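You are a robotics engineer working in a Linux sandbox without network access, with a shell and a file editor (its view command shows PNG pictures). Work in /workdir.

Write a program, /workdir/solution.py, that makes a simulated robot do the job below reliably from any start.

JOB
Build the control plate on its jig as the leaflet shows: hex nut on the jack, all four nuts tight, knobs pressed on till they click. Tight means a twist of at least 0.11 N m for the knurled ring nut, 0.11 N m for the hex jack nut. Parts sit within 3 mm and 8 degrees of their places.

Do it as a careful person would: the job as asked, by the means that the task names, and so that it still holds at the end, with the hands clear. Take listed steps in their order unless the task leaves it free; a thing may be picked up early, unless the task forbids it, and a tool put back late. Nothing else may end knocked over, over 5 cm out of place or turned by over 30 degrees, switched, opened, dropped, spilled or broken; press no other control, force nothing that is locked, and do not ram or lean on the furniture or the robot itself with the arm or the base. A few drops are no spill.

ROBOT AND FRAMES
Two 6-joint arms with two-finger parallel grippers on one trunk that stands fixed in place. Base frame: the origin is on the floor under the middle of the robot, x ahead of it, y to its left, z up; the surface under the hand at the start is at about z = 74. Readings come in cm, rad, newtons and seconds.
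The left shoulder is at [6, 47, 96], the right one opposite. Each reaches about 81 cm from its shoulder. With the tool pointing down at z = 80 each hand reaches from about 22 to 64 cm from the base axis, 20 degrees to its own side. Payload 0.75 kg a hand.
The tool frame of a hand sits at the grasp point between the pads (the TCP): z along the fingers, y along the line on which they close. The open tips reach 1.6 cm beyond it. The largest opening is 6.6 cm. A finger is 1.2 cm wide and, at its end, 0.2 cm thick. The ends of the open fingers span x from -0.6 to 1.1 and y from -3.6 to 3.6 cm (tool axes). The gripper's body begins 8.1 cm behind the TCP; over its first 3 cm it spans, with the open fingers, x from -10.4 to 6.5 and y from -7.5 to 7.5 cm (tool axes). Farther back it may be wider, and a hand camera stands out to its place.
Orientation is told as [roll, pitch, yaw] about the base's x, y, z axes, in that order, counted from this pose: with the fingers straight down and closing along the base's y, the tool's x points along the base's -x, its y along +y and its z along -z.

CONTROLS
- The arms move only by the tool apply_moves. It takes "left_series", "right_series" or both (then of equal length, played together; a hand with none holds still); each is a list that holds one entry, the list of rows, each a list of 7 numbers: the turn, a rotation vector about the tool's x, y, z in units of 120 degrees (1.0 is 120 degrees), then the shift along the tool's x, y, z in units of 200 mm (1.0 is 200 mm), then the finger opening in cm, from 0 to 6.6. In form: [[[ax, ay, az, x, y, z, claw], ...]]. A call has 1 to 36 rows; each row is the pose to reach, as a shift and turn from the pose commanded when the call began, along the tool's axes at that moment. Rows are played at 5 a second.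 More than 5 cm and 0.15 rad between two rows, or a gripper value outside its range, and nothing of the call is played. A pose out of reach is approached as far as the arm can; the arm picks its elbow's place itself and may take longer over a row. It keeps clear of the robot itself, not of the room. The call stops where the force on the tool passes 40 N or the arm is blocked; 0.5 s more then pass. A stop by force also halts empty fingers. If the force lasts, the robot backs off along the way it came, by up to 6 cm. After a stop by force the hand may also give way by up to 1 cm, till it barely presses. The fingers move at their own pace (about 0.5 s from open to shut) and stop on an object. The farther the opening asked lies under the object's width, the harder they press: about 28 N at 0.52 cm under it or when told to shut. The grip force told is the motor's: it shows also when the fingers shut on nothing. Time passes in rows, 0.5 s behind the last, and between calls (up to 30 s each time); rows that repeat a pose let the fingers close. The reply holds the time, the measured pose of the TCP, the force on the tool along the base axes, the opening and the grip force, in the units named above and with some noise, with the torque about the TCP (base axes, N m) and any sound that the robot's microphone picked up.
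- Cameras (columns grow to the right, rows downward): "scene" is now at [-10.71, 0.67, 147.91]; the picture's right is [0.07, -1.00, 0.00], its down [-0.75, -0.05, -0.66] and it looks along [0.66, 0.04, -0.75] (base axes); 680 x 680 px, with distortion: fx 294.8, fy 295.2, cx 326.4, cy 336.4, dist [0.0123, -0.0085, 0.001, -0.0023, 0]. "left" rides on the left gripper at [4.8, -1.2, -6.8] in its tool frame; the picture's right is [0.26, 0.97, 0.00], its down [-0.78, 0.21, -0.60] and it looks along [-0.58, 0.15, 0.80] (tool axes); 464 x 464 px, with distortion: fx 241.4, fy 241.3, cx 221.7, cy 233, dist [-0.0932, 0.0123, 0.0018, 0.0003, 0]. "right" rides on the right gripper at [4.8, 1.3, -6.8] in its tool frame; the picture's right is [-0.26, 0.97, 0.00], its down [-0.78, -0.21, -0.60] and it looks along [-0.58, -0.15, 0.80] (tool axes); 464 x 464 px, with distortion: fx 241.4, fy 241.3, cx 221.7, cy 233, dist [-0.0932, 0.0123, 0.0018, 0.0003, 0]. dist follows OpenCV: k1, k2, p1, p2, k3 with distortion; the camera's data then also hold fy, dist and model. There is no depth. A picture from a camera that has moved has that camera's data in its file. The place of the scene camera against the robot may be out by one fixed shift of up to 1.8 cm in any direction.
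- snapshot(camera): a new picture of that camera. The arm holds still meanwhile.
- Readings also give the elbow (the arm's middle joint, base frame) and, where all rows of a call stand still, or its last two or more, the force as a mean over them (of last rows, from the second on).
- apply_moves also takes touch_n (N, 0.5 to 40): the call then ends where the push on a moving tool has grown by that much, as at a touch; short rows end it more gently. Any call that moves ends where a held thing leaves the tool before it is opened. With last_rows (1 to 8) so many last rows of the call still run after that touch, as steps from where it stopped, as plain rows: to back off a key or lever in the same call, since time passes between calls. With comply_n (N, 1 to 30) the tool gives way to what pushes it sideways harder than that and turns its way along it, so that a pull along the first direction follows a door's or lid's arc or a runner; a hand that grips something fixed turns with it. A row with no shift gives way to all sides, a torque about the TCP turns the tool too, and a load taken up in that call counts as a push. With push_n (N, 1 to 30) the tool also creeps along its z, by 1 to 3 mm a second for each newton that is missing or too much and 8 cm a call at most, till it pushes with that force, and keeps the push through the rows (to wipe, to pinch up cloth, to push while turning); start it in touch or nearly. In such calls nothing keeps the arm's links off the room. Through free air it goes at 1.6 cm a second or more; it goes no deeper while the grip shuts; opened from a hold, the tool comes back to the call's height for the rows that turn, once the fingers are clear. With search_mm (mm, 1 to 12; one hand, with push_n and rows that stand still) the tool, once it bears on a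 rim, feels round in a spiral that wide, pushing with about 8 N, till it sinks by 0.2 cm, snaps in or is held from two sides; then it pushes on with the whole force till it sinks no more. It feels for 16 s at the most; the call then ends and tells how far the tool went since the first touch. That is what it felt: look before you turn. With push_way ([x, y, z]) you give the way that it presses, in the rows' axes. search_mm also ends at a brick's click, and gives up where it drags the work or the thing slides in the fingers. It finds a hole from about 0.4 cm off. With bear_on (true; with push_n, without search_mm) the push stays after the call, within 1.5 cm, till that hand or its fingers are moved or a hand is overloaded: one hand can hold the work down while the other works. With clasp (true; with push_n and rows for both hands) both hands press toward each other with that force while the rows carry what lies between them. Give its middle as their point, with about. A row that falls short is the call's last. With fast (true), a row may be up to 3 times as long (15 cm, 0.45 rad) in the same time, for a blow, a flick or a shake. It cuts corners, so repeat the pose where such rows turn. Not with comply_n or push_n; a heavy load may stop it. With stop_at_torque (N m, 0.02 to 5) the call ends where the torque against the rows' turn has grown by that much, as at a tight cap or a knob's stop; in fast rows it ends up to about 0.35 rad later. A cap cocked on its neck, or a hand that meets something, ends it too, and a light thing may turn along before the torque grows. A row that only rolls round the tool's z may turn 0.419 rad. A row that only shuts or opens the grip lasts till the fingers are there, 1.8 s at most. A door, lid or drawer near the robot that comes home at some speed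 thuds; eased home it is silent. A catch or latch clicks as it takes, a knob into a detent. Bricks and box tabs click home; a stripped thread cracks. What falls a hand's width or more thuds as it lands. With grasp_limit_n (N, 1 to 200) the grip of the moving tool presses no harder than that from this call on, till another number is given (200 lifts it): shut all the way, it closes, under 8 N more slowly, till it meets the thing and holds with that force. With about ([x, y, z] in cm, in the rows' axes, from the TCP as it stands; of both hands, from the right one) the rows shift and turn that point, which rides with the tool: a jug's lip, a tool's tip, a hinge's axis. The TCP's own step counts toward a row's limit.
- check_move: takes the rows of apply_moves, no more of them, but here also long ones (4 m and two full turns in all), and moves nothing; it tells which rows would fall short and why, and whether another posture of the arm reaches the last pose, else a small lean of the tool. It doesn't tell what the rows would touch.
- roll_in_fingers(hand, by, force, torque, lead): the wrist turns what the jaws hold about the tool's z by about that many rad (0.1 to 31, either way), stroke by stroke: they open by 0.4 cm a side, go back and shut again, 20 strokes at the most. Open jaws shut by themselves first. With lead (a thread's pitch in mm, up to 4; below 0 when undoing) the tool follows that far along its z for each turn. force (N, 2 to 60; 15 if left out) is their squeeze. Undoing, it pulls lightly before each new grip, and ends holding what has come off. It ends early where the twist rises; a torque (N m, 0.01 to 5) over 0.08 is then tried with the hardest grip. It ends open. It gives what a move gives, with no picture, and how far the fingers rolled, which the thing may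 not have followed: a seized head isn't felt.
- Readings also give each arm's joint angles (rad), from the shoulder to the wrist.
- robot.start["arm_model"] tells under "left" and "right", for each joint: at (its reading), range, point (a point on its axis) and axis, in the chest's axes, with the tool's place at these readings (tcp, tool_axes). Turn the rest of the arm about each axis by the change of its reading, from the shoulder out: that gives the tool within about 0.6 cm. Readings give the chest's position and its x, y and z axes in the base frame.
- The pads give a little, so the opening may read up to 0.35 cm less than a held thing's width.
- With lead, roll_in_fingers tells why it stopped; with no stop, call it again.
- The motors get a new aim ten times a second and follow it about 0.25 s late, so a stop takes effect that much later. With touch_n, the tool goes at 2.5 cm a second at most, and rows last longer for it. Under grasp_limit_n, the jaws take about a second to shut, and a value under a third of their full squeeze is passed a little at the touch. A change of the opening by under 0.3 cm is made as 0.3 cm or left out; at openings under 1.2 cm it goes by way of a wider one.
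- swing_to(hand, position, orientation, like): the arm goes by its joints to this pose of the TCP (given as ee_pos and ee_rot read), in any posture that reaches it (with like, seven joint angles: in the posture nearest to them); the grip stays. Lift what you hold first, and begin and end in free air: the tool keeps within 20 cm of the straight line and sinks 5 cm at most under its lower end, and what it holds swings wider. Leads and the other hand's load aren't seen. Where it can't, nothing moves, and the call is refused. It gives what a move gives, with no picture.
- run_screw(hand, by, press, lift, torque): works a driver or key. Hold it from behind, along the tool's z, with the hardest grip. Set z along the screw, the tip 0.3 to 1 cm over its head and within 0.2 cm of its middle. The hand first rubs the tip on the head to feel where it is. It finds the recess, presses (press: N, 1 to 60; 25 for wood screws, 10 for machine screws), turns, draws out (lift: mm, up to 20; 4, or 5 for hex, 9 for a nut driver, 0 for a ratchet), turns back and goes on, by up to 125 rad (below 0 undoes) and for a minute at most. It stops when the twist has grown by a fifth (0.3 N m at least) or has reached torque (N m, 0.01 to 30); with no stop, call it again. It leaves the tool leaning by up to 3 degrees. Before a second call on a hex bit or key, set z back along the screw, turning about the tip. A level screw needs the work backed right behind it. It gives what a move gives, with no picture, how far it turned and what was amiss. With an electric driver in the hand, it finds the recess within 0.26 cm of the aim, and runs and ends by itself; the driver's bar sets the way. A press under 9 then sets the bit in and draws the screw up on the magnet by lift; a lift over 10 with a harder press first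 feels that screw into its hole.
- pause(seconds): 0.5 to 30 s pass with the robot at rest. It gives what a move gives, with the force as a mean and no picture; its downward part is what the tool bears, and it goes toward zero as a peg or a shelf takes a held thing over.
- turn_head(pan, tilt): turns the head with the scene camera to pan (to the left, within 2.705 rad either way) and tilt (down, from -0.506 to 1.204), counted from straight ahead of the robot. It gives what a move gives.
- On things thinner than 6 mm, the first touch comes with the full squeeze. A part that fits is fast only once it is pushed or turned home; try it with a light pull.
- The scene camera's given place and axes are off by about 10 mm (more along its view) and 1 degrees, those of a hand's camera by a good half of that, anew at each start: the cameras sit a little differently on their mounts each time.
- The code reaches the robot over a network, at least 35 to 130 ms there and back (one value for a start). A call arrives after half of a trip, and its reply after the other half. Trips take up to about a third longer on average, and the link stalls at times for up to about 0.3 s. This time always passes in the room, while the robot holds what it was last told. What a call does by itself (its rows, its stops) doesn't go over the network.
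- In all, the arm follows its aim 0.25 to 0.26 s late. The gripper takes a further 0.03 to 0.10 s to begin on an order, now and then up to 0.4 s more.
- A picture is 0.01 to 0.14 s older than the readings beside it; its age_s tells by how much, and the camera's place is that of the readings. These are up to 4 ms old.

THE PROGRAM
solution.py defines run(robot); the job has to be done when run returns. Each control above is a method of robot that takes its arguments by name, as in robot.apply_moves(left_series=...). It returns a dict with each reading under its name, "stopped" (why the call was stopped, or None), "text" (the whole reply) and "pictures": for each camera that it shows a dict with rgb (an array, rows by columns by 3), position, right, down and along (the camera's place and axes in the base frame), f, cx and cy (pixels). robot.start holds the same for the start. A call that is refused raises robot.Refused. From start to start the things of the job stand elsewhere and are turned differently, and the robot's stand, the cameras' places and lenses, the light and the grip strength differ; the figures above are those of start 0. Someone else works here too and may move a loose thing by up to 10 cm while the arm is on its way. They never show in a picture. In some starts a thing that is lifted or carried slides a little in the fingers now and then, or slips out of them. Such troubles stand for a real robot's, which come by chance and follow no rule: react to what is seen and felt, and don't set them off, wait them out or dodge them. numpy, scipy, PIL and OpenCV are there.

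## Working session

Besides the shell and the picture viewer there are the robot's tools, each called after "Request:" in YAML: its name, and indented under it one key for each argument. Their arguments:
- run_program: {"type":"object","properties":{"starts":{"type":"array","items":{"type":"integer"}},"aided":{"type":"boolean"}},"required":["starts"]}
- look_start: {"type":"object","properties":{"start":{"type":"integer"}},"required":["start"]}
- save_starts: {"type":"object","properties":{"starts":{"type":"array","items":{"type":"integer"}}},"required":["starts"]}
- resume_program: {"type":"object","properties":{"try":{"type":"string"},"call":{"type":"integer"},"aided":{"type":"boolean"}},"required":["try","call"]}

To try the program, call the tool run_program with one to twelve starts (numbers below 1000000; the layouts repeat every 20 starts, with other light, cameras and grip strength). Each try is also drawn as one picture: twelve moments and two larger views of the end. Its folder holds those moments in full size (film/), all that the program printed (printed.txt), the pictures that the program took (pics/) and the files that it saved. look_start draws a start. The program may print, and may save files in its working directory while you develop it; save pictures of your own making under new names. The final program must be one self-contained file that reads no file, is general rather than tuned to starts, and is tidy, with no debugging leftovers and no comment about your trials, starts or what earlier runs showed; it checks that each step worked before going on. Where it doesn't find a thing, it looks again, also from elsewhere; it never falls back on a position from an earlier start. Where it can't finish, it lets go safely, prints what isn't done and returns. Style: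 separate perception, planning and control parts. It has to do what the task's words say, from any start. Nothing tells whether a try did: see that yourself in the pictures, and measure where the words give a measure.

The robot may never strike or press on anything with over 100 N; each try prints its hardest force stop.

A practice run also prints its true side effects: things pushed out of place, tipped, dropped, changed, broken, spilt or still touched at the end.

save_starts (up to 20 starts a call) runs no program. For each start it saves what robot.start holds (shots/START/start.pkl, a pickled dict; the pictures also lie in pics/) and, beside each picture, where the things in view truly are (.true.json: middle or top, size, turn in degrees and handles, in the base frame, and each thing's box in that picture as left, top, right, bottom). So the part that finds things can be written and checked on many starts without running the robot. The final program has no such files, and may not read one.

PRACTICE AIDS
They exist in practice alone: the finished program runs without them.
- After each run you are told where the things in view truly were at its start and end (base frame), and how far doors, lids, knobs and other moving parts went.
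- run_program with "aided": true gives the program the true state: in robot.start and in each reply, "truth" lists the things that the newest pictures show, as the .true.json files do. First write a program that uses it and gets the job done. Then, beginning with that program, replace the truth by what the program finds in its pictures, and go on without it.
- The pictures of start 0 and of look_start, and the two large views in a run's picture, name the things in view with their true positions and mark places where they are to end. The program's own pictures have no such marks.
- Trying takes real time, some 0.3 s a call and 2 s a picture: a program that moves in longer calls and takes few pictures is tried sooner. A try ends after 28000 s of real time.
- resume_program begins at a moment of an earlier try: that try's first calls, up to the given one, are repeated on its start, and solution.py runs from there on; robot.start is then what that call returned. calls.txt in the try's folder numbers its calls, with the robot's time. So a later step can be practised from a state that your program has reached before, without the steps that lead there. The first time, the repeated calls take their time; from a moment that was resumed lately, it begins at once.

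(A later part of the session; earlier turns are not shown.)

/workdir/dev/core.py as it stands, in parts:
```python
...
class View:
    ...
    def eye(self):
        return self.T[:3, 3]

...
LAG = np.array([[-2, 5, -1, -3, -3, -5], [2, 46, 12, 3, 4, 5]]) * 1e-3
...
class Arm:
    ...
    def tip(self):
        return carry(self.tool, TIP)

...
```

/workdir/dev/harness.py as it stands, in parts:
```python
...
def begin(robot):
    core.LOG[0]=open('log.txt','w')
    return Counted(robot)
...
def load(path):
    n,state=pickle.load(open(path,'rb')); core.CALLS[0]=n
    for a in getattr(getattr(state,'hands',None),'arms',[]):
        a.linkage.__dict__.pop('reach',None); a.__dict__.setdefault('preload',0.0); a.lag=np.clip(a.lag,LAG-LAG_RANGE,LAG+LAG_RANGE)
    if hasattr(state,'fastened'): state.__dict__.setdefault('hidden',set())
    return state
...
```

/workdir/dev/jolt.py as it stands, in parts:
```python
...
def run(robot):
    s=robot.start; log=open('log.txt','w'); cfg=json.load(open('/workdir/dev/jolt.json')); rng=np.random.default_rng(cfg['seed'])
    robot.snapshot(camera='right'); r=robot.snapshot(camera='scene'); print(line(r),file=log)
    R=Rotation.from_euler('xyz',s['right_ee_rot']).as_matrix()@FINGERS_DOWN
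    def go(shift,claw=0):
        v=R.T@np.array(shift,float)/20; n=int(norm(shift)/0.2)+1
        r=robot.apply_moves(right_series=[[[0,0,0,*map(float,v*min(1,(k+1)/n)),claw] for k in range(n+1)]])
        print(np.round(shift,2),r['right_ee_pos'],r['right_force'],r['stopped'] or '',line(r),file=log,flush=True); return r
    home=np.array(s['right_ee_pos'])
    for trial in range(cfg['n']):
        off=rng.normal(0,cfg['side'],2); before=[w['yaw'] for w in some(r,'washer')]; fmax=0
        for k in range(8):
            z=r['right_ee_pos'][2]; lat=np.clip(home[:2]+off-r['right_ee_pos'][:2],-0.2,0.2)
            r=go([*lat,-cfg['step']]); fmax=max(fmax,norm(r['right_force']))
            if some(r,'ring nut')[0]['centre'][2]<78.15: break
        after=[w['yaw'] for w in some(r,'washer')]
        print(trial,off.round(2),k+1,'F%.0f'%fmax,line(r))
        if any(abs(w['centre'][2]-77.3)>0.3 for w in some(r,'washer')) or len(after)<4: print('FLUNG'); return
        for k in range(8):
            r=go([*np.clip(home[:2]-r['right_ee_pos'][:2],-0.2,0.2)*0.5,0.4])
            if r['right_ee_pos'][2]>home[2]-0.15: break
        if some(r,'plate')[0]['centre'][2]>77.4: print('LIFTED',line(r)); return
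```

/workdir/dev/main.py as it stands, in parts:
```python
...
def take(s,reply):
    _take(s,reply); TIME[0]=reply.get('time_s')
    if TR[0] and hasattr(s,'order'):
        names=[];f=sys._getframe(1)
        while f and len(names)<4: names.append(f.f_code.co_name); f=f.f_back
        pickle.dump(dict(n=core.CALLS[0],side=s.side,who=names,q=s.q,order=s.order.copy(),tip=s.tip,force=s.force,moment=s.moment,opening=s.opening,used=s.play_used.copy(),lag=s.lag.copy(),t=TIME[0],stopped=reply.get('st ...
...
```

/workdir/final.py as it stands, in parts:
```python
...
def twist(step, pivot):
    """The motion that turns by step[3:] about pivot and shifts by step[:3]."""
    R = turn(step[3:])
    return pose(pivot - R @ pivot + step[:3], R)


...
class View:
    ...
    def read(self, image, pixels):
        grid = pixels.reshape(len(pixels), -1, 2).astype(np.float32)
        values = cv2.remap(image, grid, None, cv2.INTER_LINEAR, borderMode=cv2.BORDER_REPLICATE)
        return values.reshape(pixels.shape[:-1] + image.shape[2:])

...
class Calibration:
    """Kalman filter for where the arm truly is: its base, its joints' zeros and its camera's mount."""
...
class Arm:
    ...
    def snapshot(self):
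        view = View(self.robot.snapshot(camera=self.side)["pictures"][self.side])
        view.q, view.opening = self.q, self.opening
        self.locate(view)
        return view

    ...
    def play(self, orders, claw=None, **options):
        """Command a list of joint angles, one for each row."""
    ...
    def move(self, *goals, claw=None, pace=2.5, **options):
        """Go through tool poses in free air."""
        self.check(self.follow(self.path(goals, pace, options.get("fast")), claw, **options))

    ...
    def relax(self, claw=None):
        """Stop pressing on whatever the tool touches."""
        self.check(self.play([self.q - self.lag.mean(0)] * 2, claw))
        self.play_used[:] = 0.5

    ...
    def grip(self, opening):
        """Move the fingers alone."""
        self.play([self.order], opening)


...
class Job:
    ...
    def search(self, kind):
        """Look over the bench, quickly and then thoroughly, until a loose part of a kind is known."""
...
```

Request:
resume_program:
  try: "062_start258"
  call: 433
  aided: true

```text
start 258: the program crashed; ended at 637 s after 2 calls; force stops 0; side effects: cp nut1 is still touched; cp nut1 does not stay where it was left; picture: runs/064_start258/film.png
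truly, at the start (base frame, cm): control pot middle [30.8, -2.8, 75.6], turned -137.0 degrees; control pot middle [40.4, 17.2, 75.6], turned 124.0 degrees; control pot middle [38.4, -14.0, 75.6], turned -174.0 degrees; jack socket middle [51.0, 7.5, 75.5], turned -96.0 degrees; bare control plate middle [57.0, -5.0, 75.8], turned -90.0 degrees; brass washer middle [43.2, -22.3, 74.6], turned 100.0 degrees; brass washer middle [46.8, -20.9, 75.7], turned 90.0 degrees; brass washer middle [51.1, -21.0, 75.7], turned 91.0 degrees; brass washer middle [56.1, -22.3, 74.6], turned 88.0 degrees; knurled ring nut middle [42.4, -26.5, 75.8], turned 90.0 degrees; knurled ring nut middle [46.8, -26.5, 75.8], turned 90.0 degrees; knurled ring nut middle [51.2, -26.5, 75.8], turned 90.0 degrees; hex jack nut middle [55.6, -26.5, 75.8], turned 90.0 degrees; cream dome knob middle [53.7, 14.3, 74.9], turned -83.0 degrees; cream dome knob middle [44.7, 11.5, 74.9], turned 137.0 degrees; cream dome knob middle [34.6, 15.3, 74.9], turned -42.0 degrees
truly, at the end (base frame, cm): control pot middle [44.3, 1.3, 77.4], turned -90.0 degrees; control pot middle [44.3, -7.1, 77.4], turned -90.0 degrees; control pot middle [44.4, -2.9, 77.4], turned -89.0 degrees; jack socket middle [45.0, -11.3, 76.3], turned -90.0 degrees; bare control plate middle [45.0, -5.0, 77.1], turned -90.0 degrees; brass washer middle [45.0, -7.2, 77.3], turned 100.0 degrees; brass washer middle [45.1, -2.9, 77.3], turned 89.0 degrees; brass washer middle [45.0, -11.3, 77.3], turned 68.0 degrees; knurled ring nut middle [44.9, -2.9, 78.7], turned 91.0 degrees; cream dome knob middle [53.7, 14.3, 74.9], turned -83.0 degrees; cream dome knob middle [44.7, 11.5, 74.9], turned 137.0 degrees; cream dome knob middle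 [34.6, 15.3, 74.9], turned -42.0 degrees; red pickup middle [33.5, 32.5, 75.0], turned -87.0 degrees; control plate leaflet middle [73.4, -4.9, 87.3], turned -87.0 degrees; blue pickup middle [41.5, 32.5, 75.0], turned -94.0 degrees; white box left front ear middle [33.9, 49.6, 74.1], turned to -0.0 degrees (shut 90.0, open 0.0)
truly, parts that move: white box left front ear turns from 90 (shut) to 0 (open) degrees: -0 at the start, -0 to -0 on the way, -0 at the end
Traceback (most recent call last):
  File "/workdir/dev/jolt.py", line 23, in run
    z=r['right_ee_pos'][2]; lat=np.clip(home[:2]+off-r['right_ee_pos'][:2],-0.2,0.2)
      ~^^^^^^^^^^^^^^^^
KeyError: 'right_ee_pos'
```

```bash
cd /workdir; cat runs/064_start258/printed.txt
```

```text
Traceback (most recent call last):
  File "/workdir/dev/jolt.py", line 23, in run
    z=r['right_ee_pos'][2]; lat=np.clip(home[:2]+off-r['right_ee_pos'][:2],-0.2,0.2)
      ~^^^^^^^^^^^^^^^^
KeyError: 'right_ee_pos'
```

```bash
cd /workdir && sed -i "s/    home=np.array(s\['right_ee_pos'\])/    home=np.array(s['right_ee_pos']); r=go([0,0,0])/" dev/jolt.py
```

```text
(no output)
```

Request:
resume_program:
  try: "062_start258"
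  call: 433
  aided: true

```text
start 258: the program ran to its end; ended at 639 s after 4 calls; force stops 0; side effects: cp nut1 is still touched; picture: runs/065_start258/film.png
truly, at the start (base frame, cm): control pot middle [30.8, -2.8, 75.6], turned -137.0 degrees; control pot middle [40.4, 17.2, 75.6], turned 124.0 degrees; control pot middle [38.4, -14.0, 75.6], turned -174.0 degrees; jack socket middle [51.0, 7.5, 75.5], turned -96.0 degrees; bare control plate middle [57.0, -5.0, 75.8], turned -90.0 degrees; brass washer middle [43.2, -22.3, 74.6], turned 100.0 degrees; brass washer middle [46.8, -20.9, 75.7], turned 90.0 degrees; brass washer middle [51.1, -21.0, 75.7], turned 91.0 degrees; brass washer middle [56.1, -22.3, 74.6], turned 88.0 degrees; knurled ring nut middle [42.4, -26.5, 75.8], turned 90.0 degrees; knurled ring nut middle [46.8, -26.5, 75.8], turned 90.0 degrees; knurled ring nut middle [51.2, -26.5, 75.8], turned 90.0 degrees; hex jack nut middle [55.6, -26.5, 75.8], turned 90.0 degrees; cream dome knob middle [53.7, 14.3, 74.9], turned -83.0 degrees; cream dome knob middle [44.7, 11.5, 74.9], turned 137.0 degrees; cream dome knob middle [34.6, 15.3, 74.9], turned -42.0 degrees
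truly, at the end (base frame, cm): control pot middle [44.3, 1.3, 77.4], turned -89.0 degrees; control pot middle [44.3, -7.1, 77.4], turned -89.0 degrees; control pot middle [44.3, -2.9, 77.4], turned -90.0 degrees; jack socket middle [45.0, -11.3, 76.3], turned -90.0 degrees; bare control plate middle [45.0, -5.0, 77.2], turned -90.0 degrees; brass washer middle [45.0, -7.1, 77.4], turned 105.0 degrees; brass washer middle [39.5, 1.0, 74.1], turned -60.0 degrees; brass washer middle [45.1, -2.9, 77.4], turned 81.0 degrees; brass washer middle [45.1, -11.2, 77.3], turned 69.0 degrees; knurled ring nut middle [45.0, -2.9, 78.1], turned 91.0 degrees; cream dome knob middle [53.7, 14.3, 74.9], turned -83.0 degrees; cream dome knob middle [44.7, 11.5, 74.9], turned 137.0 degrees; cream dome knob middle [34.6, 15.3, 74.9], turned -42.0 degrees; red pickup middle [33.5, 32.5, 75.0], turned -87.0 degrees; blue pickup middle [41.5, 32.5, 75.0], turned -94.0 degrees; control plate leaflet middle [73.4, -4.9, 87.3], turned -87.0 degrees
truly, parts that move: white box left front ear turns from 90 (shut) to 0 (open) degrees: -0 at the start, -0 to -0 on the way, -0 at the end
0 [0.04 0.1 ] 1 F18 N(45.0 -2.9 78.1 t2) PL(45.0 -5.0 77.2 t1) p(44.3 -2.9 77.4 t2) w82 105 69
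FLUNG
```

```bash
cd /workdir; cat runs/065_start258/printed.txt
```

```text
0 [0.04 0.1 ] 1 F18 N(45.0 -2.9 78.1 t2) PL(45.0 -5.0 77.2 t1) p(44.3 -2.9 77.4 t2) w82 105 69
FLUNG
```

```bash
cd /workdir; cat runs/065_start258/log.txt; echo '{"seed":1,"n":25,"side":0.12,"step":0.15}' > dev/jolt.json; sed -i 's/for k in range(8):\n            z=/XX/; 0,/for k in range(8):/s//for k in range(20):/' dev/jolt.py; grep -n "range(" dev/jolt.py
```

```text
N(44.9 -2.9 78.7 t1) PL(45.0 -5.0 77.1 t0) p(44.4 -2.9 77.4 t0) w89 100 68
[0 0 0] [45.28, -2.73, 79.89] [-1.7, -0.2, 2.2]  N(44.9 -2.9 78.7 t1) PL(45.0 -5.0 77.1 t0) p(44.4 -2.9 77.4 t0) w89 100 68
[ 0.06  0.14 -0.4 ] [45.29, -2.72, 79.3] [-11.6, -13.9, 2.9]  N(45.0 -2.9 78.1 t2) PL(45.0 -5.0 77.2 t1) p(44.3 -2.9 77.4 t2) w82 105 69
17:        r=robot.apply_moves(right_series=[[[0,0,0,*map(float,v*min(1,(k+1)/n)),claw] for k in range(n+1)]])
20:    for trial in range(cfg['n']):
22:        for k in range(20):
29:        for k in range(8):
```

Request:
resume_program:
  try: "062_start258"
  call: 433
  aided: true

```text
start 258: the program ran to its end; ended at 639 s after 4 calls; force stops 0; side effects: cp nut1 is still touched; picture: runs/066_start258/film.png
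truly, at the start (base frame, cm): control pot middle [30.8, -2.8, 75.6], turned -137.0 degrees; control pot middle [40.4, 17.2, 75.6], turned 124.0 degrees; control pot middle [38.4, -14.0, 75.6], turned -174.0 degrees; jack socket middle [51.0, 7.5, 75.5], turned -96.0 degrees; bare control plate middle [57.0, -5.0, 75.8], turned -90.0 degrees; brass washer middle [43.2, -22.3, 74.6], turned 100.0 degrees; brass washer middle [46.8, -20.9, 75.7], turned 90.0 degrees; brass washer middle [51.1, -21.0, 75.7], turned 91.0 degrees; brass washer middle [56.1, -22.3, 74.6], turned 88.0 degrees; knurled ring nut middle [42.4, -26.5, 75.8], turned 90.0 degrees; knurled ring nut middle [46.8, -26.5, 75.8], turned 90.0 degrees; knurled ring nut middle [51.2, -26.5, 75.8], turned 90.0 degrees; hex jack nut middle [55.6, -26.5, 75.8], turned 90.0 degrees; cream dome knob middle [53.7, 14.3, 74.9], turned -83.0 degrees; cream dome knob middle [44.7, 11.5, 74.9], turned 137.0 degrees; cream dome knob middle [34.6, 15.3, 74.9], turned -42.0 degrees
truly, at the end (base frame, cm): control pot middle [44.3, 1.3, 77.4], turned -91.0 degrees; control pot middle [44.4, -7.1, 77.4], turned -90.0 degrees; control pot middle [44.3, -2.9, 77.4], turned -92.0 degrees; jack socket middle [45.0, -11.3, 76.3], turned -89.0 degrees; bare control plate middle [45.0, -5.1, 77.2], turned -90.0 degrees; brass washer middle [45.0, -7.2, 77.4], turned 104.0 degrees; brass washer middle [44.4, -0.1, 77.4], turned 96.0 degrees; brass washer middle [44.9, -2.9, 77.4], turned 84.0 degrees; brass washer middle [45.0, -11.3, 77.3], turned 64.0 degrees; knurled ring nut middle [44.9, -3.0, 78.1], turned 91.0 degrees; cream dome knob middle [53.7, 14.3, 74.9], turned -83.0 degrees; cream dome knob middle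 [44.7, 11.5, 74.9], turned 137.0 degrees; cream dome knob middle [34.6, 15.3, 74.9], turned -42.0 degrees; red pickup middle [33.5, 32.5, 75.0], turned -87.0 degrees; blue pickup middle [41.5, 32.5, 75.0], turned -94.0 degrees; control plate leaflet middle [73.4, -4.9, 87.3], turned -87.0 degrees
truly, parts that move: white box left front ear turns from 90 (shut) to 0 (open) degrees: -0 at the start, -0 to -0 on the way, -0 at the end
0 [0.04 0.1 ] 1 F15 N(44.9 -3.0 78.1 t2) PL(45.0 -5.1 77.2 t1) p(44.3 -2.9 77.4 t2) w84 104 64
FLUNG
```

```bash
cd /workdir; cat runs/066_start258/printed.txt; tail -25 runs/066_start258/log.txt
```

```text
0 [0.04 0.1 ] 1 F15 N(44.9 -3.0 78.1 t2) PL(45.0 -5.1 77.2 t1) p(44.3 -2.9 77.4 t2) w84 104 64
FLUNG
N(44.9 -2.9 78.7 t1) PL(45.0 -5.0 77.1 t0) p(44.4 -2.9 77.4 t0) w89 100 68
[0 0 0] [45.28, -2.73, 79.89] [-1.7, -0.2, 2.2]  N(44.9 -2.9 78.7 t1) PL(45.0 -5.0 77.1 t0) p(44.4 -2.9 77.4 t0) w89 100 68
[ 0.06  0.14 -0.15] [45.22, -2.8, 79.34] [-9.4, -11.6, 0.3]  N(44.9 -3.0 78.1 t2) PL(45.0 -5.1 77.2 t1) p(44.3 -2.9 77.4 t2) w84 104 64
```

```bash
cd /workdir; sed -n 120,194p src/5_arm.py; grep -n "^RING_NUT\|^HEX_NUT\|^WASHER\|^KNOB" -A2 src/2_models.py; grep -n "def plan_setting" -A32 src/7_plan.py
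```

```text
    def learn_mount(self, mount, information):
        """Take in a measured pose of the camera in the tool frame."""
        noise = np.linalg.inv(information + 1e-3 * np.eye(6)) + self.SIGHTING / 2
        self.absorb(np.eye(18)[12:], untwist(mount @ inverse(self.mount), self.mount[:3, 3]), noise)


class Arm:
    """Moves one arm in the work frame, making up for the friction of its joints."""

    def __init__(self, robot, side):
        self.robot, self.side = robot, side
        self.linkage = Linkage(robot.start["arm_model"][side], np.array(robot.start["chest position"]))
        self.clicks = 0                 # how many have been heard
        self.take(robot.start)
        self.told_mount = inverse(self.linkage.tool(self.q)) @ View(robot.start["pictures"][side]).told
        self.cal = Calibration(self.linkage, np.eye(4), self.told_mount)
        self.order = self.q.copy()      # the joint angles last commanded
        self.in_step = False            # whether that order is known exactly
        self.claw = FULL_OPEN
        self.lag = LAG.copy()
        self.preload = 0.0              # by how much the shoulder's order was raised to bear down
        self.play_used = np.full(6, 0.5)    # 1 where a joint is about to move up, 0 where down

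    def take(self, reply):
        R = Rotation.from_euler("xyz", reply[self.side + "_ee_rot"]).as_matrix() @ FINGERS_DOWN
        self.q = self.linkage.joints(pose(reply[self.side + "_ee_pos"], R))
        self.opening = reply[self.side + "_width"]
        self.clicks += "snap" in reply["text"] or "click" in reply["text"]
        TEXT(self, reply)

    @property
    def tool(self):
        return self.cal.tool(self.q)

    def slack(self, T):
        return self.linkage.slack(self.cal.joints(T))

    @property
    def tip(self):
        return carry(self.tool, TIP)

    @property
    def shoulder(self):
        return carry(self.cal.base, self.linkage.shoulder)

    @property
    def sure_play(self):
        """How far each joint's order can surely be taken back before the joint follows."""
        return np.maximum(self.lag[1] - self.lag[0], 2e-3) * SURE_PLAY

    def wrist(self, T):
        return T[:3, 3] - self.linkage.hand * T[:3, 2]

    def beyond_reach(self, T, bend=LEAST_BEND):
        """The level way by which the wrist lies too far out for a tool pose, zero if it does not."""
        out = self.wrist(T) - self.shoulder
        return unit(out * [1, 1, 0]) * max(0, norm(out[:2]) - np.sqrt(self.linkage.reach(bend) ** 2 - out[2] ** 2))

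    def call(self, control, **arguments):
        try:
            return getattr(self.robot, control)(**arguments)
        except self.robot.Refused as refusal:
            raise Trouble(f"a move was refused: {refusal}") from None

    def snapshot(self):
        view = View(self.robot.snapshot(camera=self.side)["pictures"][self.side])
        view.q, view.opening = self.q, self.opening
        self.locate(view)
        return view

    def locate(self, view):
        """Set a view's camera and fingers from the calibration."""
        view.tool = self.cal.tool(view.q)
        view.T = view.tool @ self.cal.mount
13:WASHER_PEG_Y, NUT_PEG_Y, PEG_TOP = -15.9, -21.5, 1.6
14-PEGS = [np.array([x, y, PEG_TOP]) for y in (WASHER_PEG_Y, NUT_PEG_Y) for x in PEG_X]
15-LEANING = pose((1.17, 0, -0.52), turn(Y_AXIS * deg(41)))     # a ring that leans on a peg
--
142:WASHER = Kind("washer", ring_solids(circle(0.89, sides=32), 0.48, 0.15, "brass"), 1.78, -0.12, 0.22, 20)
143:RING_NUT = Kind("ring nut", ring_solids(circle(0.83, sides=32), 0.45, 0.4, "black"), 1.66, -0.05, 0.2, 22)
144:HEX_NUT = Kind("hex nut", ring_solids(circle(0.866, sides=6), 0.46, 0.4, "steel"), 1.6, -0.05, 0.2, 22, np.pi / 3)
145:KNOB = Kind("knob", [lathe(((0.98, 0), (0.98, 1.45), (0.7, 1.67), (0.3, 1.79)), "cream")], 1.96, 0.35, 0.5, 20,
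146-            outline=0.33)
147-PLATE_FACE = np.array(list(itertools.product(np.linspace(-1.7, 1.7, 18), np.linspace(-8.6, 8.6, 60), [0])))
232:def plan_setting(arm, obstacles, kind, grip, target, extra, any_turn=False):
233-    """Turn a target so that a part with pose grip in the hand is best set down there: cost, pose, gap left."""
234-    period = deg(10) if any_turn or kind.period is None or kind is HEX_NUT else kind.period
235-    targets = np.array([upright(target[:3, 3], yaw) @ pose(R=target[:3, :3])
236-                        for yaw in np.arange(0, 2 * np.pi - 1e-6, period)])
237-    tools = targets @ inverse(grip)
238-    cost, lift = rate_poses(arm, obstacles, kind, tools, extra)
239-    cost += 0.08 * norm(tools[:, :3, 1] - arm.tool[:3, 1], axis=1)
240-    return cost.min(), targets[cost.argmin()], lift[cost.argmin()]
241-
242-
243-def plan_aside(arm, obstacles, kind, grip, places):
244-    """The pose at one of some places in which a held part is best let go: upright, or else as nearly so as can be."""
245-    turns, settings = [turn(Y_AXIS * lean) @ FINGERS_DOWN @ grip[:3, :3] for lean in LEANS], []
246-    for place, R in itertools.product(places, [np.eye(3)] + [turn(-UP * yaw_of(R)) @ R for R in turns]):
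247-        target = place @ pose(-UP * (kind.shape.corners @ R[2]).min(), R)
248-        cost, target, _ = plan_setting(arm, obstacles, kind, grip, target, 1.5, kind is not PLATE)
249-        settings.append((cost + 4 * (tilt_of(R) / kind.easy_lean) ** 2, target))
250-    cost, target = min(settings, key=lambda setting: setting[0])
251-    if np.isinf(cost):
252-        raise Trouble(f"the {kind.name} cannot be set down as it is held")
253-    return target
254-
255-
256-def plan_look(arm, obstacles, target, distance, roll=0.0, lean=0.0, tilt=0.0):
257-    """A tool pose that points at a place from a distance, leaning no more than it has to."""
258-    out = np.asarray(target) - arm.shoulder
259-    heading = turn(UP * np.arctan2(out[1], out[0])) @ turn(X_AXIS * tilt)
260-    for back in (0, 3, 6, 10, 15):
261-        for lean in np.arange(lean, deg(50), deg(3)):
262-            R = heading @ turn(-Y_AXIS * lean) @ turn(UP * roll) @ FINGERS_DOWN
263-            T = pose(target - R @ (TIP + UP * (distance + back)), R)
264-            if arm.slack(T) > 0.03 and obstacles.clearance(carry(T, hand_points(FULL_OPEN))) > 1:
```

```bash
cd /workdir; python3 - <<'E'
import glob,re,numpy as np
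rows=[]
for f in sorted(glob.glob('runs/05[124]_*/log.txt')):
    L=open(f).read().split('\n'); 
    for i,l in enumerate(L):
        m=re.search(r'sight ring nut (\S+) (\w+) \S+ \S+ (\S+) \[(.*?)\] (\S+)',l)
        if m and any('sink' in x for x in L[i-4:i]):
            s=[x for x in L[i-4:i] if 'sink' in x][-1]
            mm=re.search(r'sink (\d+) (\S+) \[(.*?)\] \[(.*?)\]',s)
            rows.append([float(m[1]),int(mm[1]),float(mm[2]),*map(float,mm[3].split()),*map(float,mm[4].split()),*map(float,m[4].split()),float(m[5])])
R=np.array(rows); print(len(R)); np.set_printoptions(precision=2,suppress=True,linewidth=160)
print('y n owed miss3 force3 pos3 tilt')
for q in (0,5,25,50,75,95,100): print(q,np.percentile(R,q,axis=0))
E
```

```text
72
y n owed miss3 force3 pos3 tilt
0 [ -2.1    3.     0.    -0.1   -0.16  -0.42 -11.8  -15.     0.3   -0.06  -2.14   3.67   0.11]
5 [ -2.1    3.     0.    -0.06  -0.09  -0.07  -9.99 -12.73   0.5   -0.03  -2.12   3.78   0.25]
25 [-2.1   4.    0.   -0.   -0.02 -0.03 -7.12 -7.55  1.5  -0.01 -2.09  3.83  0.66]
50 [ 2.1   5.    0.09  0.02  0.01  0.03 -3.05 -2.65  2.3   0.01  2.09  3.85  0.92]
75 [ 6.3   5.    0.22  0.05  0.05  0.07 -0.25  1.45  3.    0.02  6.3   3.88  2.39]
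95 [6.3  6.   0.32 0.09 0.1  0.1  3.49 6.53 6.15 0.04 6.33 3.91 5.08]
100 [ 6.3   6.    0.5   0.11  0.14  0.18  5.4  12.1   9.1   0.06  6.35  3.93  5.89]
```

```bash
cd /workdir; cat > dev/jolt.py <<'E'
from harness import *
import main, json
def things(r):
    t=r.get('truth')
    if isinstance(t,dict): t=t['things']
    return [x for x in t or [] if 40<x['centre'][0]<50 and -14<x['centre'][1]<5 or 'washer' in x['name']]
def some(r,n): return sorted([x for x in things(r) if n in x['name']],key=lambda x:-x['centre'][1])
def line(r):
    N=some(r,'ring nut')[0]; P=some(r,'plate')[0]; p=some(r,'pot')[1]
    return 'N(%.1f %.1f %.1f t%d) PL(%.1f %.1f %.1f t%d) p(%.1f %.1f %.1f t%d) w'%(*N['centre'],N['tilt'],*P['centre'],P['tilt'],*p['centre'],p['tilt'])+' '.join('%d%s'%(w['yaw'],'' if abs(w['centre'][2]-77.3)<0.15 else str(w['centre'])) for w in some(r,'washer'))
def run(robot):
    s=robot.start; robot=begin(robot); log=open('steps.txt','w')
    job=load('/workdir/runs/054_start230/ck0174.pkl'); arm=job.hands.arms[1]; arm.robot=robot
    arm.cal=Calibration(arm.linkage,np.eye(4),arm.told_mount); arm.lag=LAG.copy(); arm.take(s); arm.claw=0
    arm.order=arm.q-arm.lag.mean(0); arm.order[1]=arm.q[1]-arm.lag[0,1]; arm.play_used=np.array([.5,1,.5,.5,.5,.5]); arm.in_step=False
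    robot.snapshot(camera='right'); robot.snapshot(camera='scene')
    def tell(tag):
        r=robot.last; print(tag,arm.tip.round(2),r['right_force'],line(r),file=log,flush=True); return r
    def nudge(shift):
        arm.nudge(np.array(shift,float)); return tell(np.round(shift,2))
    def z(): return some(robot.last,'ring nut')[0]['centre'][2]
    def flung(): return any(abs(w['centre'][2]-77.3)>0.3 or abs(w['centre'][0]-45)>0.3 for w in some(robot.last,'washer')) or len(some(robot.last,'washer'))<3
    arm.play([arm.order]); print(line(tell('start')))
    exec(open('/workdir/dev/jolt_plan.py').read(),{**globals(),**locals()})
E
cat > dev/jolt_plan.py <<'E'
rng=np.random.default_rng(2); home=arm.tip.copy()
for trial in range(30):
    off=rng.normal(0,0.07,2); step=(0.12,0.25,0.4)[trial%3]
    before=[w['yaw'] for w in some(robot.last,'washer')]
    for k in range(14):
        z0=arm.tip[2]; nudge([*np.clip(home[:2]+off-arm.tip[:2],-.15,.15),-step])
        if z()<78.15: break
    print(trial,step,off.round(2),'last drop %.2f'%(z0-arm.tip[2]),(arm.tip-home).round(2),line(robot.last),'hop',[int(a-w['yaw']) for a,w in zip(before,some(robot.last,'washer'))])
    if flung(): print('FLUNG'); break
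    for k in range(8):
        nudge([*np.clip(home[:2]-arm.tip[:2],-.15,.15),0.3])
        if arm.tip[2]>home[2]-0.15 or some(robot.last,'plate')[0]['centre'][2]>77.3: break
    if some(robot.last,'plate')[0]['centre'][2]>77.3: print('LIFTED',line(robot.last)); break
E
```

```text
(no output)
```

Request:
resume_program:
  try: "062_start258"
  call: 433
  aided: true

```text
start 258: the program ran to its end; ended at 645 s after 10 calls; force stops 0; side effects: cp nut1 is still touched; picture: runs/067_start258/film.png
truly, at the start (base frame, cm): control pot middle [30.8, -2.8, 75.6], turned -137.0 degrees; control pot middle [40.4, 17.2, 75.6], turned 124.0 degrees; control pot middle [38.4, -14.0, 75.6], turned -174.0 degrees; jack socket middle [51.0, 7.5, 75.5], turned -96.0 degrees; bare control plate middle [57.0, -5.0, 75.8], turned -90.0 degrees; brass washer middle [43.2, -22.3, 74.6], turned 100.0 degrees; brass washer middle [46.8, -20.9, 75.7], turned 90.0 degrees; brass washer middle [51.1, -21.0, 75.7], turned 91.0 degrees; brass washer middle [56.1, -22.3, 74.6], turned 88.0 degrees; knurled ring nut middle [42.4, -26.5, 75.8], turned 90.0 degrees; knurled ring nut middle [46.8, -26.5, 75.8], turned 90.0 degrees; knurled ring nut middle [51.2, -26.5, 75.8], turned 90.0 degrees; hex jack nut middle [55.6, -26.5, 75.8], turned 90.0 degrees; cream dome knob middle [53.7, 14.3, 74.9], turned -83.0 degrees; cream dome knob middle [44.7, 11.5, 74.9], turned 137.0 degrees; cream dome knob middle [34.6, 15.3, 74.9], turned -42.0 degrees
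truly, at the end (base frame, cm): control pot middle [44.4, 1.3, 77.4], turned -90.0 degrees; control pot middle [44.3, -7.1, 77.4], turned -90.0 degrees; control pot middle [44.3, -3.0, 77.9], turned -89.0 degrees; jack socket middle [45.0, -11.3, 76.3], turned -90.0 degrees; bare control plate middle [45.0, -5.1, 77.6], turned -90.0 degrees; brass washer middle [45.0, -7.2, 77.6], turned 101.0 degrees; brass washer middle [44.9, -2.9, 77.9], turned 87.0 degrees; brass washer middle [45.0, -11.4, 77.4], turned 66.0 degrees; knurled ring nut middle [45.0, -3.0, 78.6], turned 91.0 degrees; cream dome knob middle [53.7, 14.3, 74.9], turned -83.0 degrees; cream dome knob middle [44.7, 11.5, 74.9], turned 137.0 degrees; cream dome knob middle [34.6, 15.3, 74.9], turned -42.0 degrees; red pickup middle [33.5, 32.5, 75.0], turned -87.0 degrees; blue pickup middle [41.5, 32.5, 75.0], turned -94.0 degrees; control plate leaflet middle [73.4, -4.9, 87.3], turned -87.0 degrees; white box left front ear middle [33.9, 49.6, 74.1], turned to -0.0 degrees (shut 90.0, open 0.0)
truly, parts that move: white box left front ear turns from 90 (shut) to 0 (open) degrees: -0 at the start, -0 to -0 on the way, -0 at the end
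N(44.9 -2.9 78.7 t1) PL(45.0 -5.0 77.1 t0) p(44.4 -2.9 77.4 t0) w89 100 68
0 0.12 [ 0.01 -0.04] last drop 0.10 [ 0.05 -0.   -0.6 ] N(45.0 -2.9 78.1 t0) PL(45.0 -5.0 77.1 t0) p(44.4 -2.9 77.4 t0) w87 100 66 hop [2, 0, 2]
LIFTED N(45.0 -3.0 78.6 t0) PL(45.0 -5.1 77.6 t4) p(44.3 -3.0 77.9 t0) w87[44.9, -2.9, 77.9] 101[45.0, -7.2, 77.6] 66
```

```bash
cd /workdir; cat runs/067_start258/printed.txt; tail -25 runs/067_start258/steps.txt
```

```text
N(44.9 -2.9 78.7 t1) PL(45.0 -5.0 77.1 t0) p(44.4 -2.9 77.4 t0) w89 100 68
0 0.12 [ 0.01 -0.04] last drop 0.10 [ 0.05 -0.   -0.6 ] N(45.0 -2.9 78.1 t0) PL(45.0 -5.0 77.1 t0) p(44.4 -2.9 77.4 t0) w87 100 66 hop [2, 0, 2]
LIFTED N(45.0 -3.0 78.6 t0) PL(45.0 -5.1 77.6 t4) p(44.3 -3.0 77.9 t0) w87[44.9, -2.9, 77.9] 101[45.0, -7.2, 77.6] 66
start [45.18 -2.91 78.32] [-1.7, -0.2, 2.2] N(44.9 -2.9 78.7 t1) PL(45.0 -5.0 77.1 t0) p(44.4 -2.9 77.4 t0) w89 100 68
[ 0.01 -0.04 -0.12] [45.18 -2.92 78.13] [-4.1, -4.8, 1.9] N(44.9 -3.0 78.5 t1) PL(45.0 -5.0 77.1 t0) p(44.4 -2.9 77.4 t0) w89 100 68
[ 0.02 -0.02 -0.12] [45.17 -2.98 77.98] [-2.1, -1.8, 2.0] N(44.9 -3.0 78.3 t1) PL(45.0 -5.0 77.1 t0) p(44.4 -2.9 77.4 t0) w89 100 68
[ 0.03  0.03 -0.12] [45.15 -2.97 77.82] [-2.5, -2.7, 1.6] N(45.0 -2.9 78.2 t0) PL(45.0 -5.0 77.2 t1) p(44.3 -2.9 77.5 t0) w87 101 66
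[ 0.05  0.02 -0.12] [45.24 -2.91 77.72] [1.5, 3.2, 6.4] N(45.0 -2.9 78.1 t0) PL(45.0 -5.0 77.1 t0) p(44.4 -2.9 77.4 t0) w87 100 66
[-0.05  0.    0.3 ] [45.21 -2.92 77.74] [8.1, 8.7, -4.9] N(45.0 -2.9 78.1 t0) PL(45.0 -5.0 77.2 t0) p(44.4 -2.9 77.4 t0) w87 100 66
[-0.02  0.01  0.3 ] [45.19 -2.94 77.92] [12.5, 12.9, -5.1] N(45.0 -2.9 78.3 t0) PL(45.0 -5.0 77.3 t1) p(44.4 -2.9 77.6 t0) w87[45.0, -2.9, 77.5] 101 66
[-0.    0.03  0.3 ] [45.13 -2.98 78.26] [10.3, 12.1, -5.5] N(45.0 -3.0 78.6 t0) PL(45.0 -5.1 77.6 t4) p(44.3 -3.0 77.9 t0) w87[44.9, -2.9, 77.9] 101[45.0, -7.2, 77.6] 66
```

```bash
cd /workdir; cat > dev/jolt_plan.py <<'E'
import os
n=int(os.getcwd().split('/')[-1][:3]); rng=np.random.default_rng(n); home=arm.tip.copy()
off=rng.normal(0,0.08,2); aim=(78.5,78.4,78.6,78.5)[n%4]
for k in range(6):
    if z()<=aim: break
    nudge([*np.clip(home[:2]+off-arm.tip[:2],-.15,.15),-0.08])
print('off',off.round(2),line(robot.last))
arm.relax(); print('relaxed',line(tell('relax')))
arm.grip(arm.opening+1.2); print('opened',line(tell('open')))
arm.play([arm.order]*3); print('later',line(tell('wait')))
E
```

```text
(no output)
```

Request:
resume_program:
  try: "062_start258"
  call: 433
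  aided: true

```text
start 258: the program ran to its end; ended at 642 s after 7 calls; force stops 0; side effects: none; picture: runs/068_start258/film.png
truly, at the start (base frame, cm): control pot middle [30.8, -2.8, 75.6], turned -137.0 degrees; control pot middle [40.4, 17.2, 75.6], turned 124.0 degrees; control pot middle [38.4, -14.0, 75.6], turned -174.0 degrees; jack socket middle [51.0, 7.5, 75.5], turned -96.0 degrees; bare control plate middle [57.0, -5.0, 75.8], turned -90.0 degrees; brass washer middle [43.2, -22.3, 74.6], turned 100.0 degrees; brass washer middle [46.8, -20.9, 75.7], turned 90.0 degrees; brass washer middle [51.1, -21.0, 75.7], turned 91.0 degrees; brass washer middle [56.1, -22.3, 74.6], turned 88.0 degrees; knurled ring nut middle [42.4, -26.5, 75.8], turned 90.0 degrees; knurled ring nut middle [46.8, -26.5, 75.8], turned 90.0 degrees; knurled ring nut middle [51.2, -26.5, 75.8], turned 90.0 degrees; hex jack nut middle [55.6, -26.5, 75.8], turned 90.0 degrees; cream dome knob middle [53.7, 14.3, 74.9], turned -83.0 degrees; cream dome knob middle [44.7, 11.5, 74.9], turned 137.0 degrees; cream dome knob middle [34.6, 15.3, 74.9], turned -42.0 degrees
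truly, at the end (base frame, cm): control pot middle [44.3, 1.3, 77.4], turned -90.0 degrees; control pot middle [44.3, -7.1, 77.4], turned -90.0 degrees; control pot middle [44.3, -2.9, 77.4], turned -90.0 degrees; jack socket middle [45.0, -11.3, 76.3], turned -90.0 degrees; bare control plate middle [45.0, -5.0, 77.1], turned -90.0 degrees; brass washer middle [45.0, -7.2, 77.3], turned 100.0 degrees; brass washer middle [45.0, -2.9, 77.3], turned 89.0 degrees; brass washer middle [45.0, -11.3, 77.3], turned 68.0 degrees; knurled ring nut middle [45.0, -2.9, 78.1], turned 91.0 degrees; cream dome knob middle [53.7, 14.3, 74.9], turned -83.0 degrees; cream dome knob middle [44.7, 11.5, 74.9], turned 137.0 degrees; cream dome knob middle [34.6, 15.3, 74.9], turned -42.0 degrees; red pickup middle [33.5, 32.5, 75.0], turned -87.0 degrees; control plate leaflet middle [73.4, -4.9, 87.3], turned -87.0 degrees; blue pickup middle [41.5, 32.5, 75.0], turned -94.0 degrees; white box left front ear middle [33.9, 49.6, 74.1], turned to -0.0 degrees (shut 90.0, open 0.0)
truly, parts that move: white box left front ear turns from 90 (shut) to 0 (open) degrees: -0 at the start, -0 to -0 on the way, -0 at the end
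N(44.9 -2.9 78.7 t1) PL(45.0 -5.0 77.1 t0) p(44.4 -2.9 77.4 t0) w89 100 68
off [0.15 0.07] N(45.1 -2.9 78.5 t1) PL(45.0 -5.0 77.1 t0) p(44.4 -2.9 77.4 t0) w89 100 68
relaxed N(45.1 -2.9 78.5 t1) PL(45.0 -5.0 77.1 t0) p(44.4 -2.9 77.4 t0) w89 100 68
opened N(45.0 -2.9 78.1 t0) PL(45.0 -5.0 77.1 t0) p(44.3 -2.9 77.4 t0) w89 100 68
later N(45.0 -2.9 78.1 t0) PL(45.0 -5.0 77.1 t0) p(44.3 -2.9 77.4 t0) w89 100 68
```

Request:
resume_program:
  try: "062_start258"
  call: 433
  aided: true

```text
start 258: the program ran to its end; ended at 642 s after 7 calls; force stops 0; side effects: none; picture: runs/069_start258/film.png
truly, at the start (base frame, cm): control pot middle [30.8, -2.8, 75.6], turned -137.0 degrees; control pot middle [40.4, 17.2, 75.6], turned 124.0 degrees; control pot middle [38.4, -14.0, 75.6], turned -174.0 degrees; jack socket middle [51.0, 7.5, 75.5], turned -96.0 degrees; bare control plate middle [57.0, -5.0, 75.8], turned -90.0 degrees; brass washer middle [43.2, -22.3, 74.6], turned 100.0 degrees; brass washer middle [46.8, -20.9, 75.7], turned 90.0 degrees; brass washer middle [51.1, -21.0, 75.7], turned 91.0 degrees; brass washer middle [56.1, -22.3, 74.6], turned 88.0 degrees; knurled ring nut middle [42.4, -26.5, 75.8], turned 90.0 degrees; knurled ring nut middle [46.8, -26.5, 75.8], turned 90.0 degrees; knurled ring nut middle [51.2, -26.5, 75.8], turned 90.0 degrees; hex jack nut middle [55.6, -26.5, 75.8], turned 90.0 degrees; cream dome knob middle [53.7, 14.3, 74.9], turned -83.0 degrees; cream dome knob middle [44.7, 11.5, 74.9], turned 137.0 degrees; cream dome knob middle [34.6, 15.3, 74.9], turned -42.0 degrees
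truly, at the end (base frame, cm): control pot middle [44.3, 1.3, 77.4], turned -90.0 degrees; control pot middle [44.3, -7.1, 77.4], turned -90.0 degrees; control pot middle [44.4, -2.9, 77.4], turned -91.0 degrees; jack socket middle [45.0, -11.3, 76.3], turned -90.0 degrees; bare control plate middle [45.0, -5.0, 77.1], turned -90.0 degrees; brass washer middle [45.0, -7.2, 77.3], turned 99.0 degrees; brass washer middle [45.0, -2.9, 77.3], turned 85.0 degrees; brass washer middle [45.0, -11.3, 77.3], turned 68.0 degrees; knurled ring nut middle [45.0, -2.9, 78.1], turned 83.0 degrees; cream dome knob middle [53.7, 14.3, 74.9], turned -83.0 degrees; cream dome knob middle [44.7, 11.5, 74.9], turned 137.0 degrees; cream dome knob middle [34.6, 15.3, 74.9], turned -42.0 degrees; red pickup middle [33.5, 32.5, 75.0], turned -87.0 degrees; blue pickup middle [41.5, 32.5, 75.0], turned -94.0 degrees; control plate leaflet middle [73.4, -4.9, 87.3], turned -87.0 degrees; white box left front ear middle [33.9, 49.6, 74.1], turned to -0.0 degrees (shut 90.0, open 0.0)
truly, parts that move: white box left front ear turns from 90 (shut) to 0 (open) degrees: -0 at the start, -0 to -0 on the way, -0 at the end
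N(44.9 -2.9 78.7 t1) PL(45.0 -5.0 77.1 t0) p(44.4 -2.9 77.4 t0) w89 100 68
off [0.06 0.03] N(44.9 -3.0 78.3 t0) PL(45.0 -5.0 77.1 t0) p(44.4 -2.9 77.4 t0) w89 100 68
relaxed N(44.9 -3.0 78.3 t0) PL(45.0 -5.0 77.1 t0) p(44.4 -2.9 77.4 t0) w89 100 68
opened N(45.0 -2.9 78.1 t0) PL(45.0 -5.0 77.1 t0) p(44.4 -2.9 77.4 t0) w85 99 68
later N(45.0 -2.9 78.1 t0) PL(45.0 -5.0 77.1 t0) p(44.4 -2.9 77.4 t0) w85 99 68
```

Request:
resume_program:
  try: "062_start258"
  call: 433
  aided: true

```text
start 258: the program ran to its end; ended at 642 s after 7 calls; force stops 0; side effects: none; picture: runs/070_start258/film.png
truly, at the start (base frame, cm): control pot middle [30.8, -2.8, 75.6], turned -137.0 degrees; control pot middle [40.4, 17.2, 75.6], turned 124.0 degrees; control pot middle [38.4, -14.0, 75.6], turned -174.0 degrees; jack socket middle [51.0, 7.5, 75.5], turned -96.0 degrees; bare control plate middle [57.0, -5.0, 75.8], turned -90.0 degrees; brass washer middle [43.2, -22.3, 74.6], turned 100.0 degrees; brass washer middle [46.8, -20.9, 75.7], turned 90.0 degrees; brass washer middle [51.1, -21.0, 75.7], turned 91.0 degrees; brass washer middle [56.1, -22.3, 74.6], turned 88.0 degrees; knurled ring nut middle [42.4, -26.5, 75.8], turned 90.0 degrees; knurled ring nut middle [46.8, -26.5, 75.8], turned 90.0 degrees; knurled ring nut middle [51.2, -26.5, 75.8], turned 90.0 degrees; hex jack nut middle [55.6, -26.5, 75.8], turned 90.0 degrees; cream dome knob middle [53.7, 14.3, 74.9], turned -83.0 degrees; cream dome knob middle [44.7, 11.5, 74.9], turned 137.0 degrees; cream dome knob middle [34.6, 15.3, 74.9], turned -42.0 degrees
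truly, at the end (base frame, cm): control pot middle [44.4, 1.3, 77.4], turned -90.0 degrees; control pot middle [44.4, -7.1, 77.4], turned -90.0 degrees; control pot middle [44.4, -2.9, 77.4], turned -90.0 degrees; jack socket middle [45.0, -11.3, 76.3], turned -90.0 degrees; bare control plate middle [45.0, -5.0, 77.1], turned -90.0 degrees; brass washer middle [45.0, -7.2, 77.3], turned 99.0 degrees; brass washer middle [44.9, -2.9, 77.3], turned 90.0 degrees; brass washer middle [45.0, -11.3, 77.3], turned 68.0 degrees; knurled ring nut middle [45.0, -2.9, 78.1], turned 91.0 degrees; cream dome knob middle [53.7, 14.3, 74.9], turned -83.0 degrees; cream dome knob middle [44.7, 11.5, 74.9], turned 137.0 degrees; cream dome knob middle [34.6, 15.3, 74.9], turned -42.0 degrees; red pickup middle [33.5, 32.5, 75.0], turned -87.0 degrees; control plate leaflet middle [73.4, -4.9, 87.3], turned -87.0 degrees; blue pickup middle [41.5, 32.5, 75.0], turned -94.0 degrees; white box left front ear middle [33.9, 49.6, 74.1], turned to -0.0 degrees (shut 90.0, open 0.0)
truly, parts that move: white box left front ear turns from 90 (shut) to 0 (open) degrees: -0 at the start, -0 to -0 on the way, -0 at the end
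N(44.9 -2.9 78.7 t1) PL(45.0 -5.0 77.1 t0) p(44.4 -2.9 77.4 t0) w89 100 68
off [-0.01 -0.08] N(44.9 -3.0 78.6 t1) PL(45.0 -5.0 77.1 t0) p(44.4 -2.9 77.4 t0) w89 100 68
relaxed N(45.0 -3.0 78.6 t1) PL(45.0 -5.0 77.1 t0) p(44.4 -2.9 77.4 t0) w89 100 68
opened N(45.0 -2.9 78.1 t0) PL(45.0 -5.0 77.1 t0) p(44.4 -2.9 77.4 t0) w90 99 68
later N(45.0 -2.9 78.1 t0) PL(45.0 -5.0 77.1 t0) p(44.4 -2.9 77.4 t0) w90 99 68
```

```bash
cd /workdir; python3 - <<'E'
import glob,re
n=0
for f in sorted(glob.glob('runs/0[345]*_*/log.txt')):
    task=None; seen=False
    for l in open(f):
        if ' TASK ' in l: task=' '.join(l.split()[2:6]); 
        if task and 'fasten' in task and not seen: seen=True; n+=1
        if task and 'nut' in task and re.search(r'INSPECTED washer \S+ (missing|askew)',l): print(f[5:-8],task,'|',l.strip())
print(n,'runs with nuts')
E
cat > dev/jolt_plan.py <<'E'
import os
n=int(os.getcwd().split('/')[-1][:3]); rng=np.random.default_rng(n); home=arm.tip.copy()
a=n*2.1; ax=np.array([np.cos(a),np.sin(a),0])*deg(10)
for k in range(2):
    arm.nudge(UP*0.3)
T=arm.tool; goal=twist(np.r_[home-arm.tip+UP*0.3,ax],arm.tip)@T
arm.in_step=False; arm.move(goal,pace=0.5); print('tilted',line(tell('tilt')))
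off=rng.normal(0,0.1,2)
for k in range(12):
    if z()<=78.5: break
    N=some(robot.last,'ring nut')[0]['centre']
    nudge([*np.clip(np.array([45,-2.9])+off-N[:2],-.15,.15),-0.08])
print('off',off.round(2),line(robot.last))
arm.relax(); print('relaxed',line(tell('relax')))
arm.grip(arm.opening+1.2); print('opened',line(tell('open')))
arm.play([arm.order]*3); print('later',line(tell('wait')))
E
```

```text
032_start121 fetch ring nut -2.100 | [433] INSPECTED washer -6.300 missing
034_start132 fasten ring nut 2.100 | [460] INSPECTED washer 6.300 missing
035_start147 fetch ring nut -2.100 | [533] INSPECTED washer -6.300 missing
035_start148 fetch ring nut 6.300 | [347] INSPECTED washer 6.300 askew
035_start150 fetch ring nut 2.100 | [442] INSPECTED washer 6.300 missing
041_start161 fetch ring nut -2.100 | [410] INSPECTED washer -6.300 missing
041_start166 fasten ring nut -2.100 | [642] INSPECTED washer -6.300 missing
041_start167 fetch ring nut -2.100 | [556] INSPECTED washer -6.300 missing
041_start171 fetch ring nut -2.100 | [515] INSPECTED washer -6.300 missing
041_start172 fetch ring nut -2.100 | [519] INSPECTED washer -6.300 missing
045_start184 fetch ring nut 2.100 | [444] INSPECTED washer 6.300 missing
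045_start184 fetch ring nut -2.100 | [668] INSPECTED washer -6.300 missing
045_start193 fetch ring nut -2.100 | [768] INSPECTED washer -6.300 missing
052_start218 fetch ring nut -2.100 | [394] INSPECTED washer -6.300 missing
052_start218 fasten ring nut 2.100 | [818] INSPECTED washer 6.300 missing
054_start232 fasten ring nut 2.100 | [507] INSPECTED washer 6.300 missing
054_start232 fetch ring nut -2.100 | [572] INSPECTED washer -6.300 missing
76 runs with nuts
```

Request:
resume_program:
  try: "062_start258"
  call: 433
  aided: true

```text
start 258: the program ran to its end; ended at 646 s after 10 calls; force stops 0; side effects: none; picture: runs/071_start258/film.png
truly, at the start (base frame, cm): control pot middle [30.8, -2.8, 75.6], turned -137.0 degrees; control pot middle [40.4, 17.2, 75.6], turned 124.0 degrees; control pot middle [38.4, -14.0, 75.6], turned -174.0 degrees; jack socket middle [51.0, 7.5, 75.5], turned -96.0 degrees; bare control plate middle [57.0, -5.0, 75.8], turned -90.0 degrees; brass washer middle [43.2, -22.3, 74.6], turned 100.0 degrees; brass washer middle [46.8, -20.9, 75.7], turned 90.0 degrees; brass washer middle [51.1, -21.0, 75.7], turned 91.0 degrees; brass washer middle [56.1, -22.3, 74.6], turned 88.0 degrees; knurled ring nut middle [42.4, -26.5, 75.8], turned 90.0 degrees; knurled ring nut middle [46.8, -26.5, 75.8], turned 90.0 degrees; knurled ring nut middle [51.2, -26.5, 75.8], turned 90.0 degrees; hex jack nut middle [55.6, -26.5, 75.8], turned 90.0 degrees; cream dome knob middle [53.7, 14.3, 74.9], turned -83.0 degrees; cream dome knob middle [44.7, 11.5, 74.9], turned 137.0 degrees; cream dome knob middle [34.6, 15.3, 74.9], turned -42.0 degrees
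truly, at the end (base frame, cm): control pot middle [44.4, 1.3, 77.4], turned -90.0 degrees; control pot middle [44.3, -7.1, 77.4], turned -90.0 degrees; control pot middle [44.4, -2.9, 77.4], turned -91.0 degrees; jack socket middle [45.0, -11.3, 76.3], turned -90.0 degrees; bare control plate middle [45.1, -5.0, 77.1], turned -90.0 degrees; brass washer middle [45.0, -7.2, 77.3], turned 100.0 degrees; brass washer middle [45.1, -2.9, 77.3], turned 86.0 degrees; brass washer middle [45.0, -11.3, 77.3], turned 68.0 degrees; knurled ring nut middle [45.0, -2.9, 78.1], turned 107.0 degrees; cream dome knob middle [53.7, 14.3, 74.9], turned -83.0 degrees; cream dome knob middle [44.7, 11.5, 74.9], turned 137.0 degrees; cream dome knob middle [34.6, 15.3, 74.9], turned -42.0 degrees; red pickup middle [33.5, 32.5, 75.0], turned -87.0 degrees; blue pickup middle [41.5, 32.5, 75.0], turned -94.0 degrees; control plate leaflet middle [73.4, -4.9, 87.3], turned -87.0 degrees; white box left front ear middle [33.9, 49.6, 74.1], turned to -0.0 degrees (shut 90.0, open 0.0)
truly, parts that move: white box left front ear turns from 90 (shut) to 0 (open) degrees: -0 at the start, -0 to -0 on the way, -0 at the end
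N(44.9 -2.9 78.7 t1) PL(45.0 -5.0 77.1 t0) p(44.4 -2.9 77.4 t0) w89 100 68
tilted N(44.9 -3.1 78.6 t10) PL(45.0 -5.1 77.1 t0) p(44.4 -2.9 77.4 t0) w89 100 68
off [0.   0.05] N(45.0 -3.0 78.3 t10) PL(45.0 -5.1 77.1 t0) p(44.4 -2.9 77.4 t0) w89 100 68
relaxed N(45.0 -3.1 78.3 t10) PL(45.0 -5.1 77.1 t0) p(44.4 -2.9 77.4 t0) w89 100 68
opened N(45.0 -2.9 78.1 t0) PL(45.1 -5.0 77.1 t0) p(44.4 -2.9 77.4 t0) w86 100 68
later N(45.0 -2.9 78.1 t0) PL(45.1 -5.0 77.1 t0) p(44.4 -2.9 77.4 t0) w86 100 68
```

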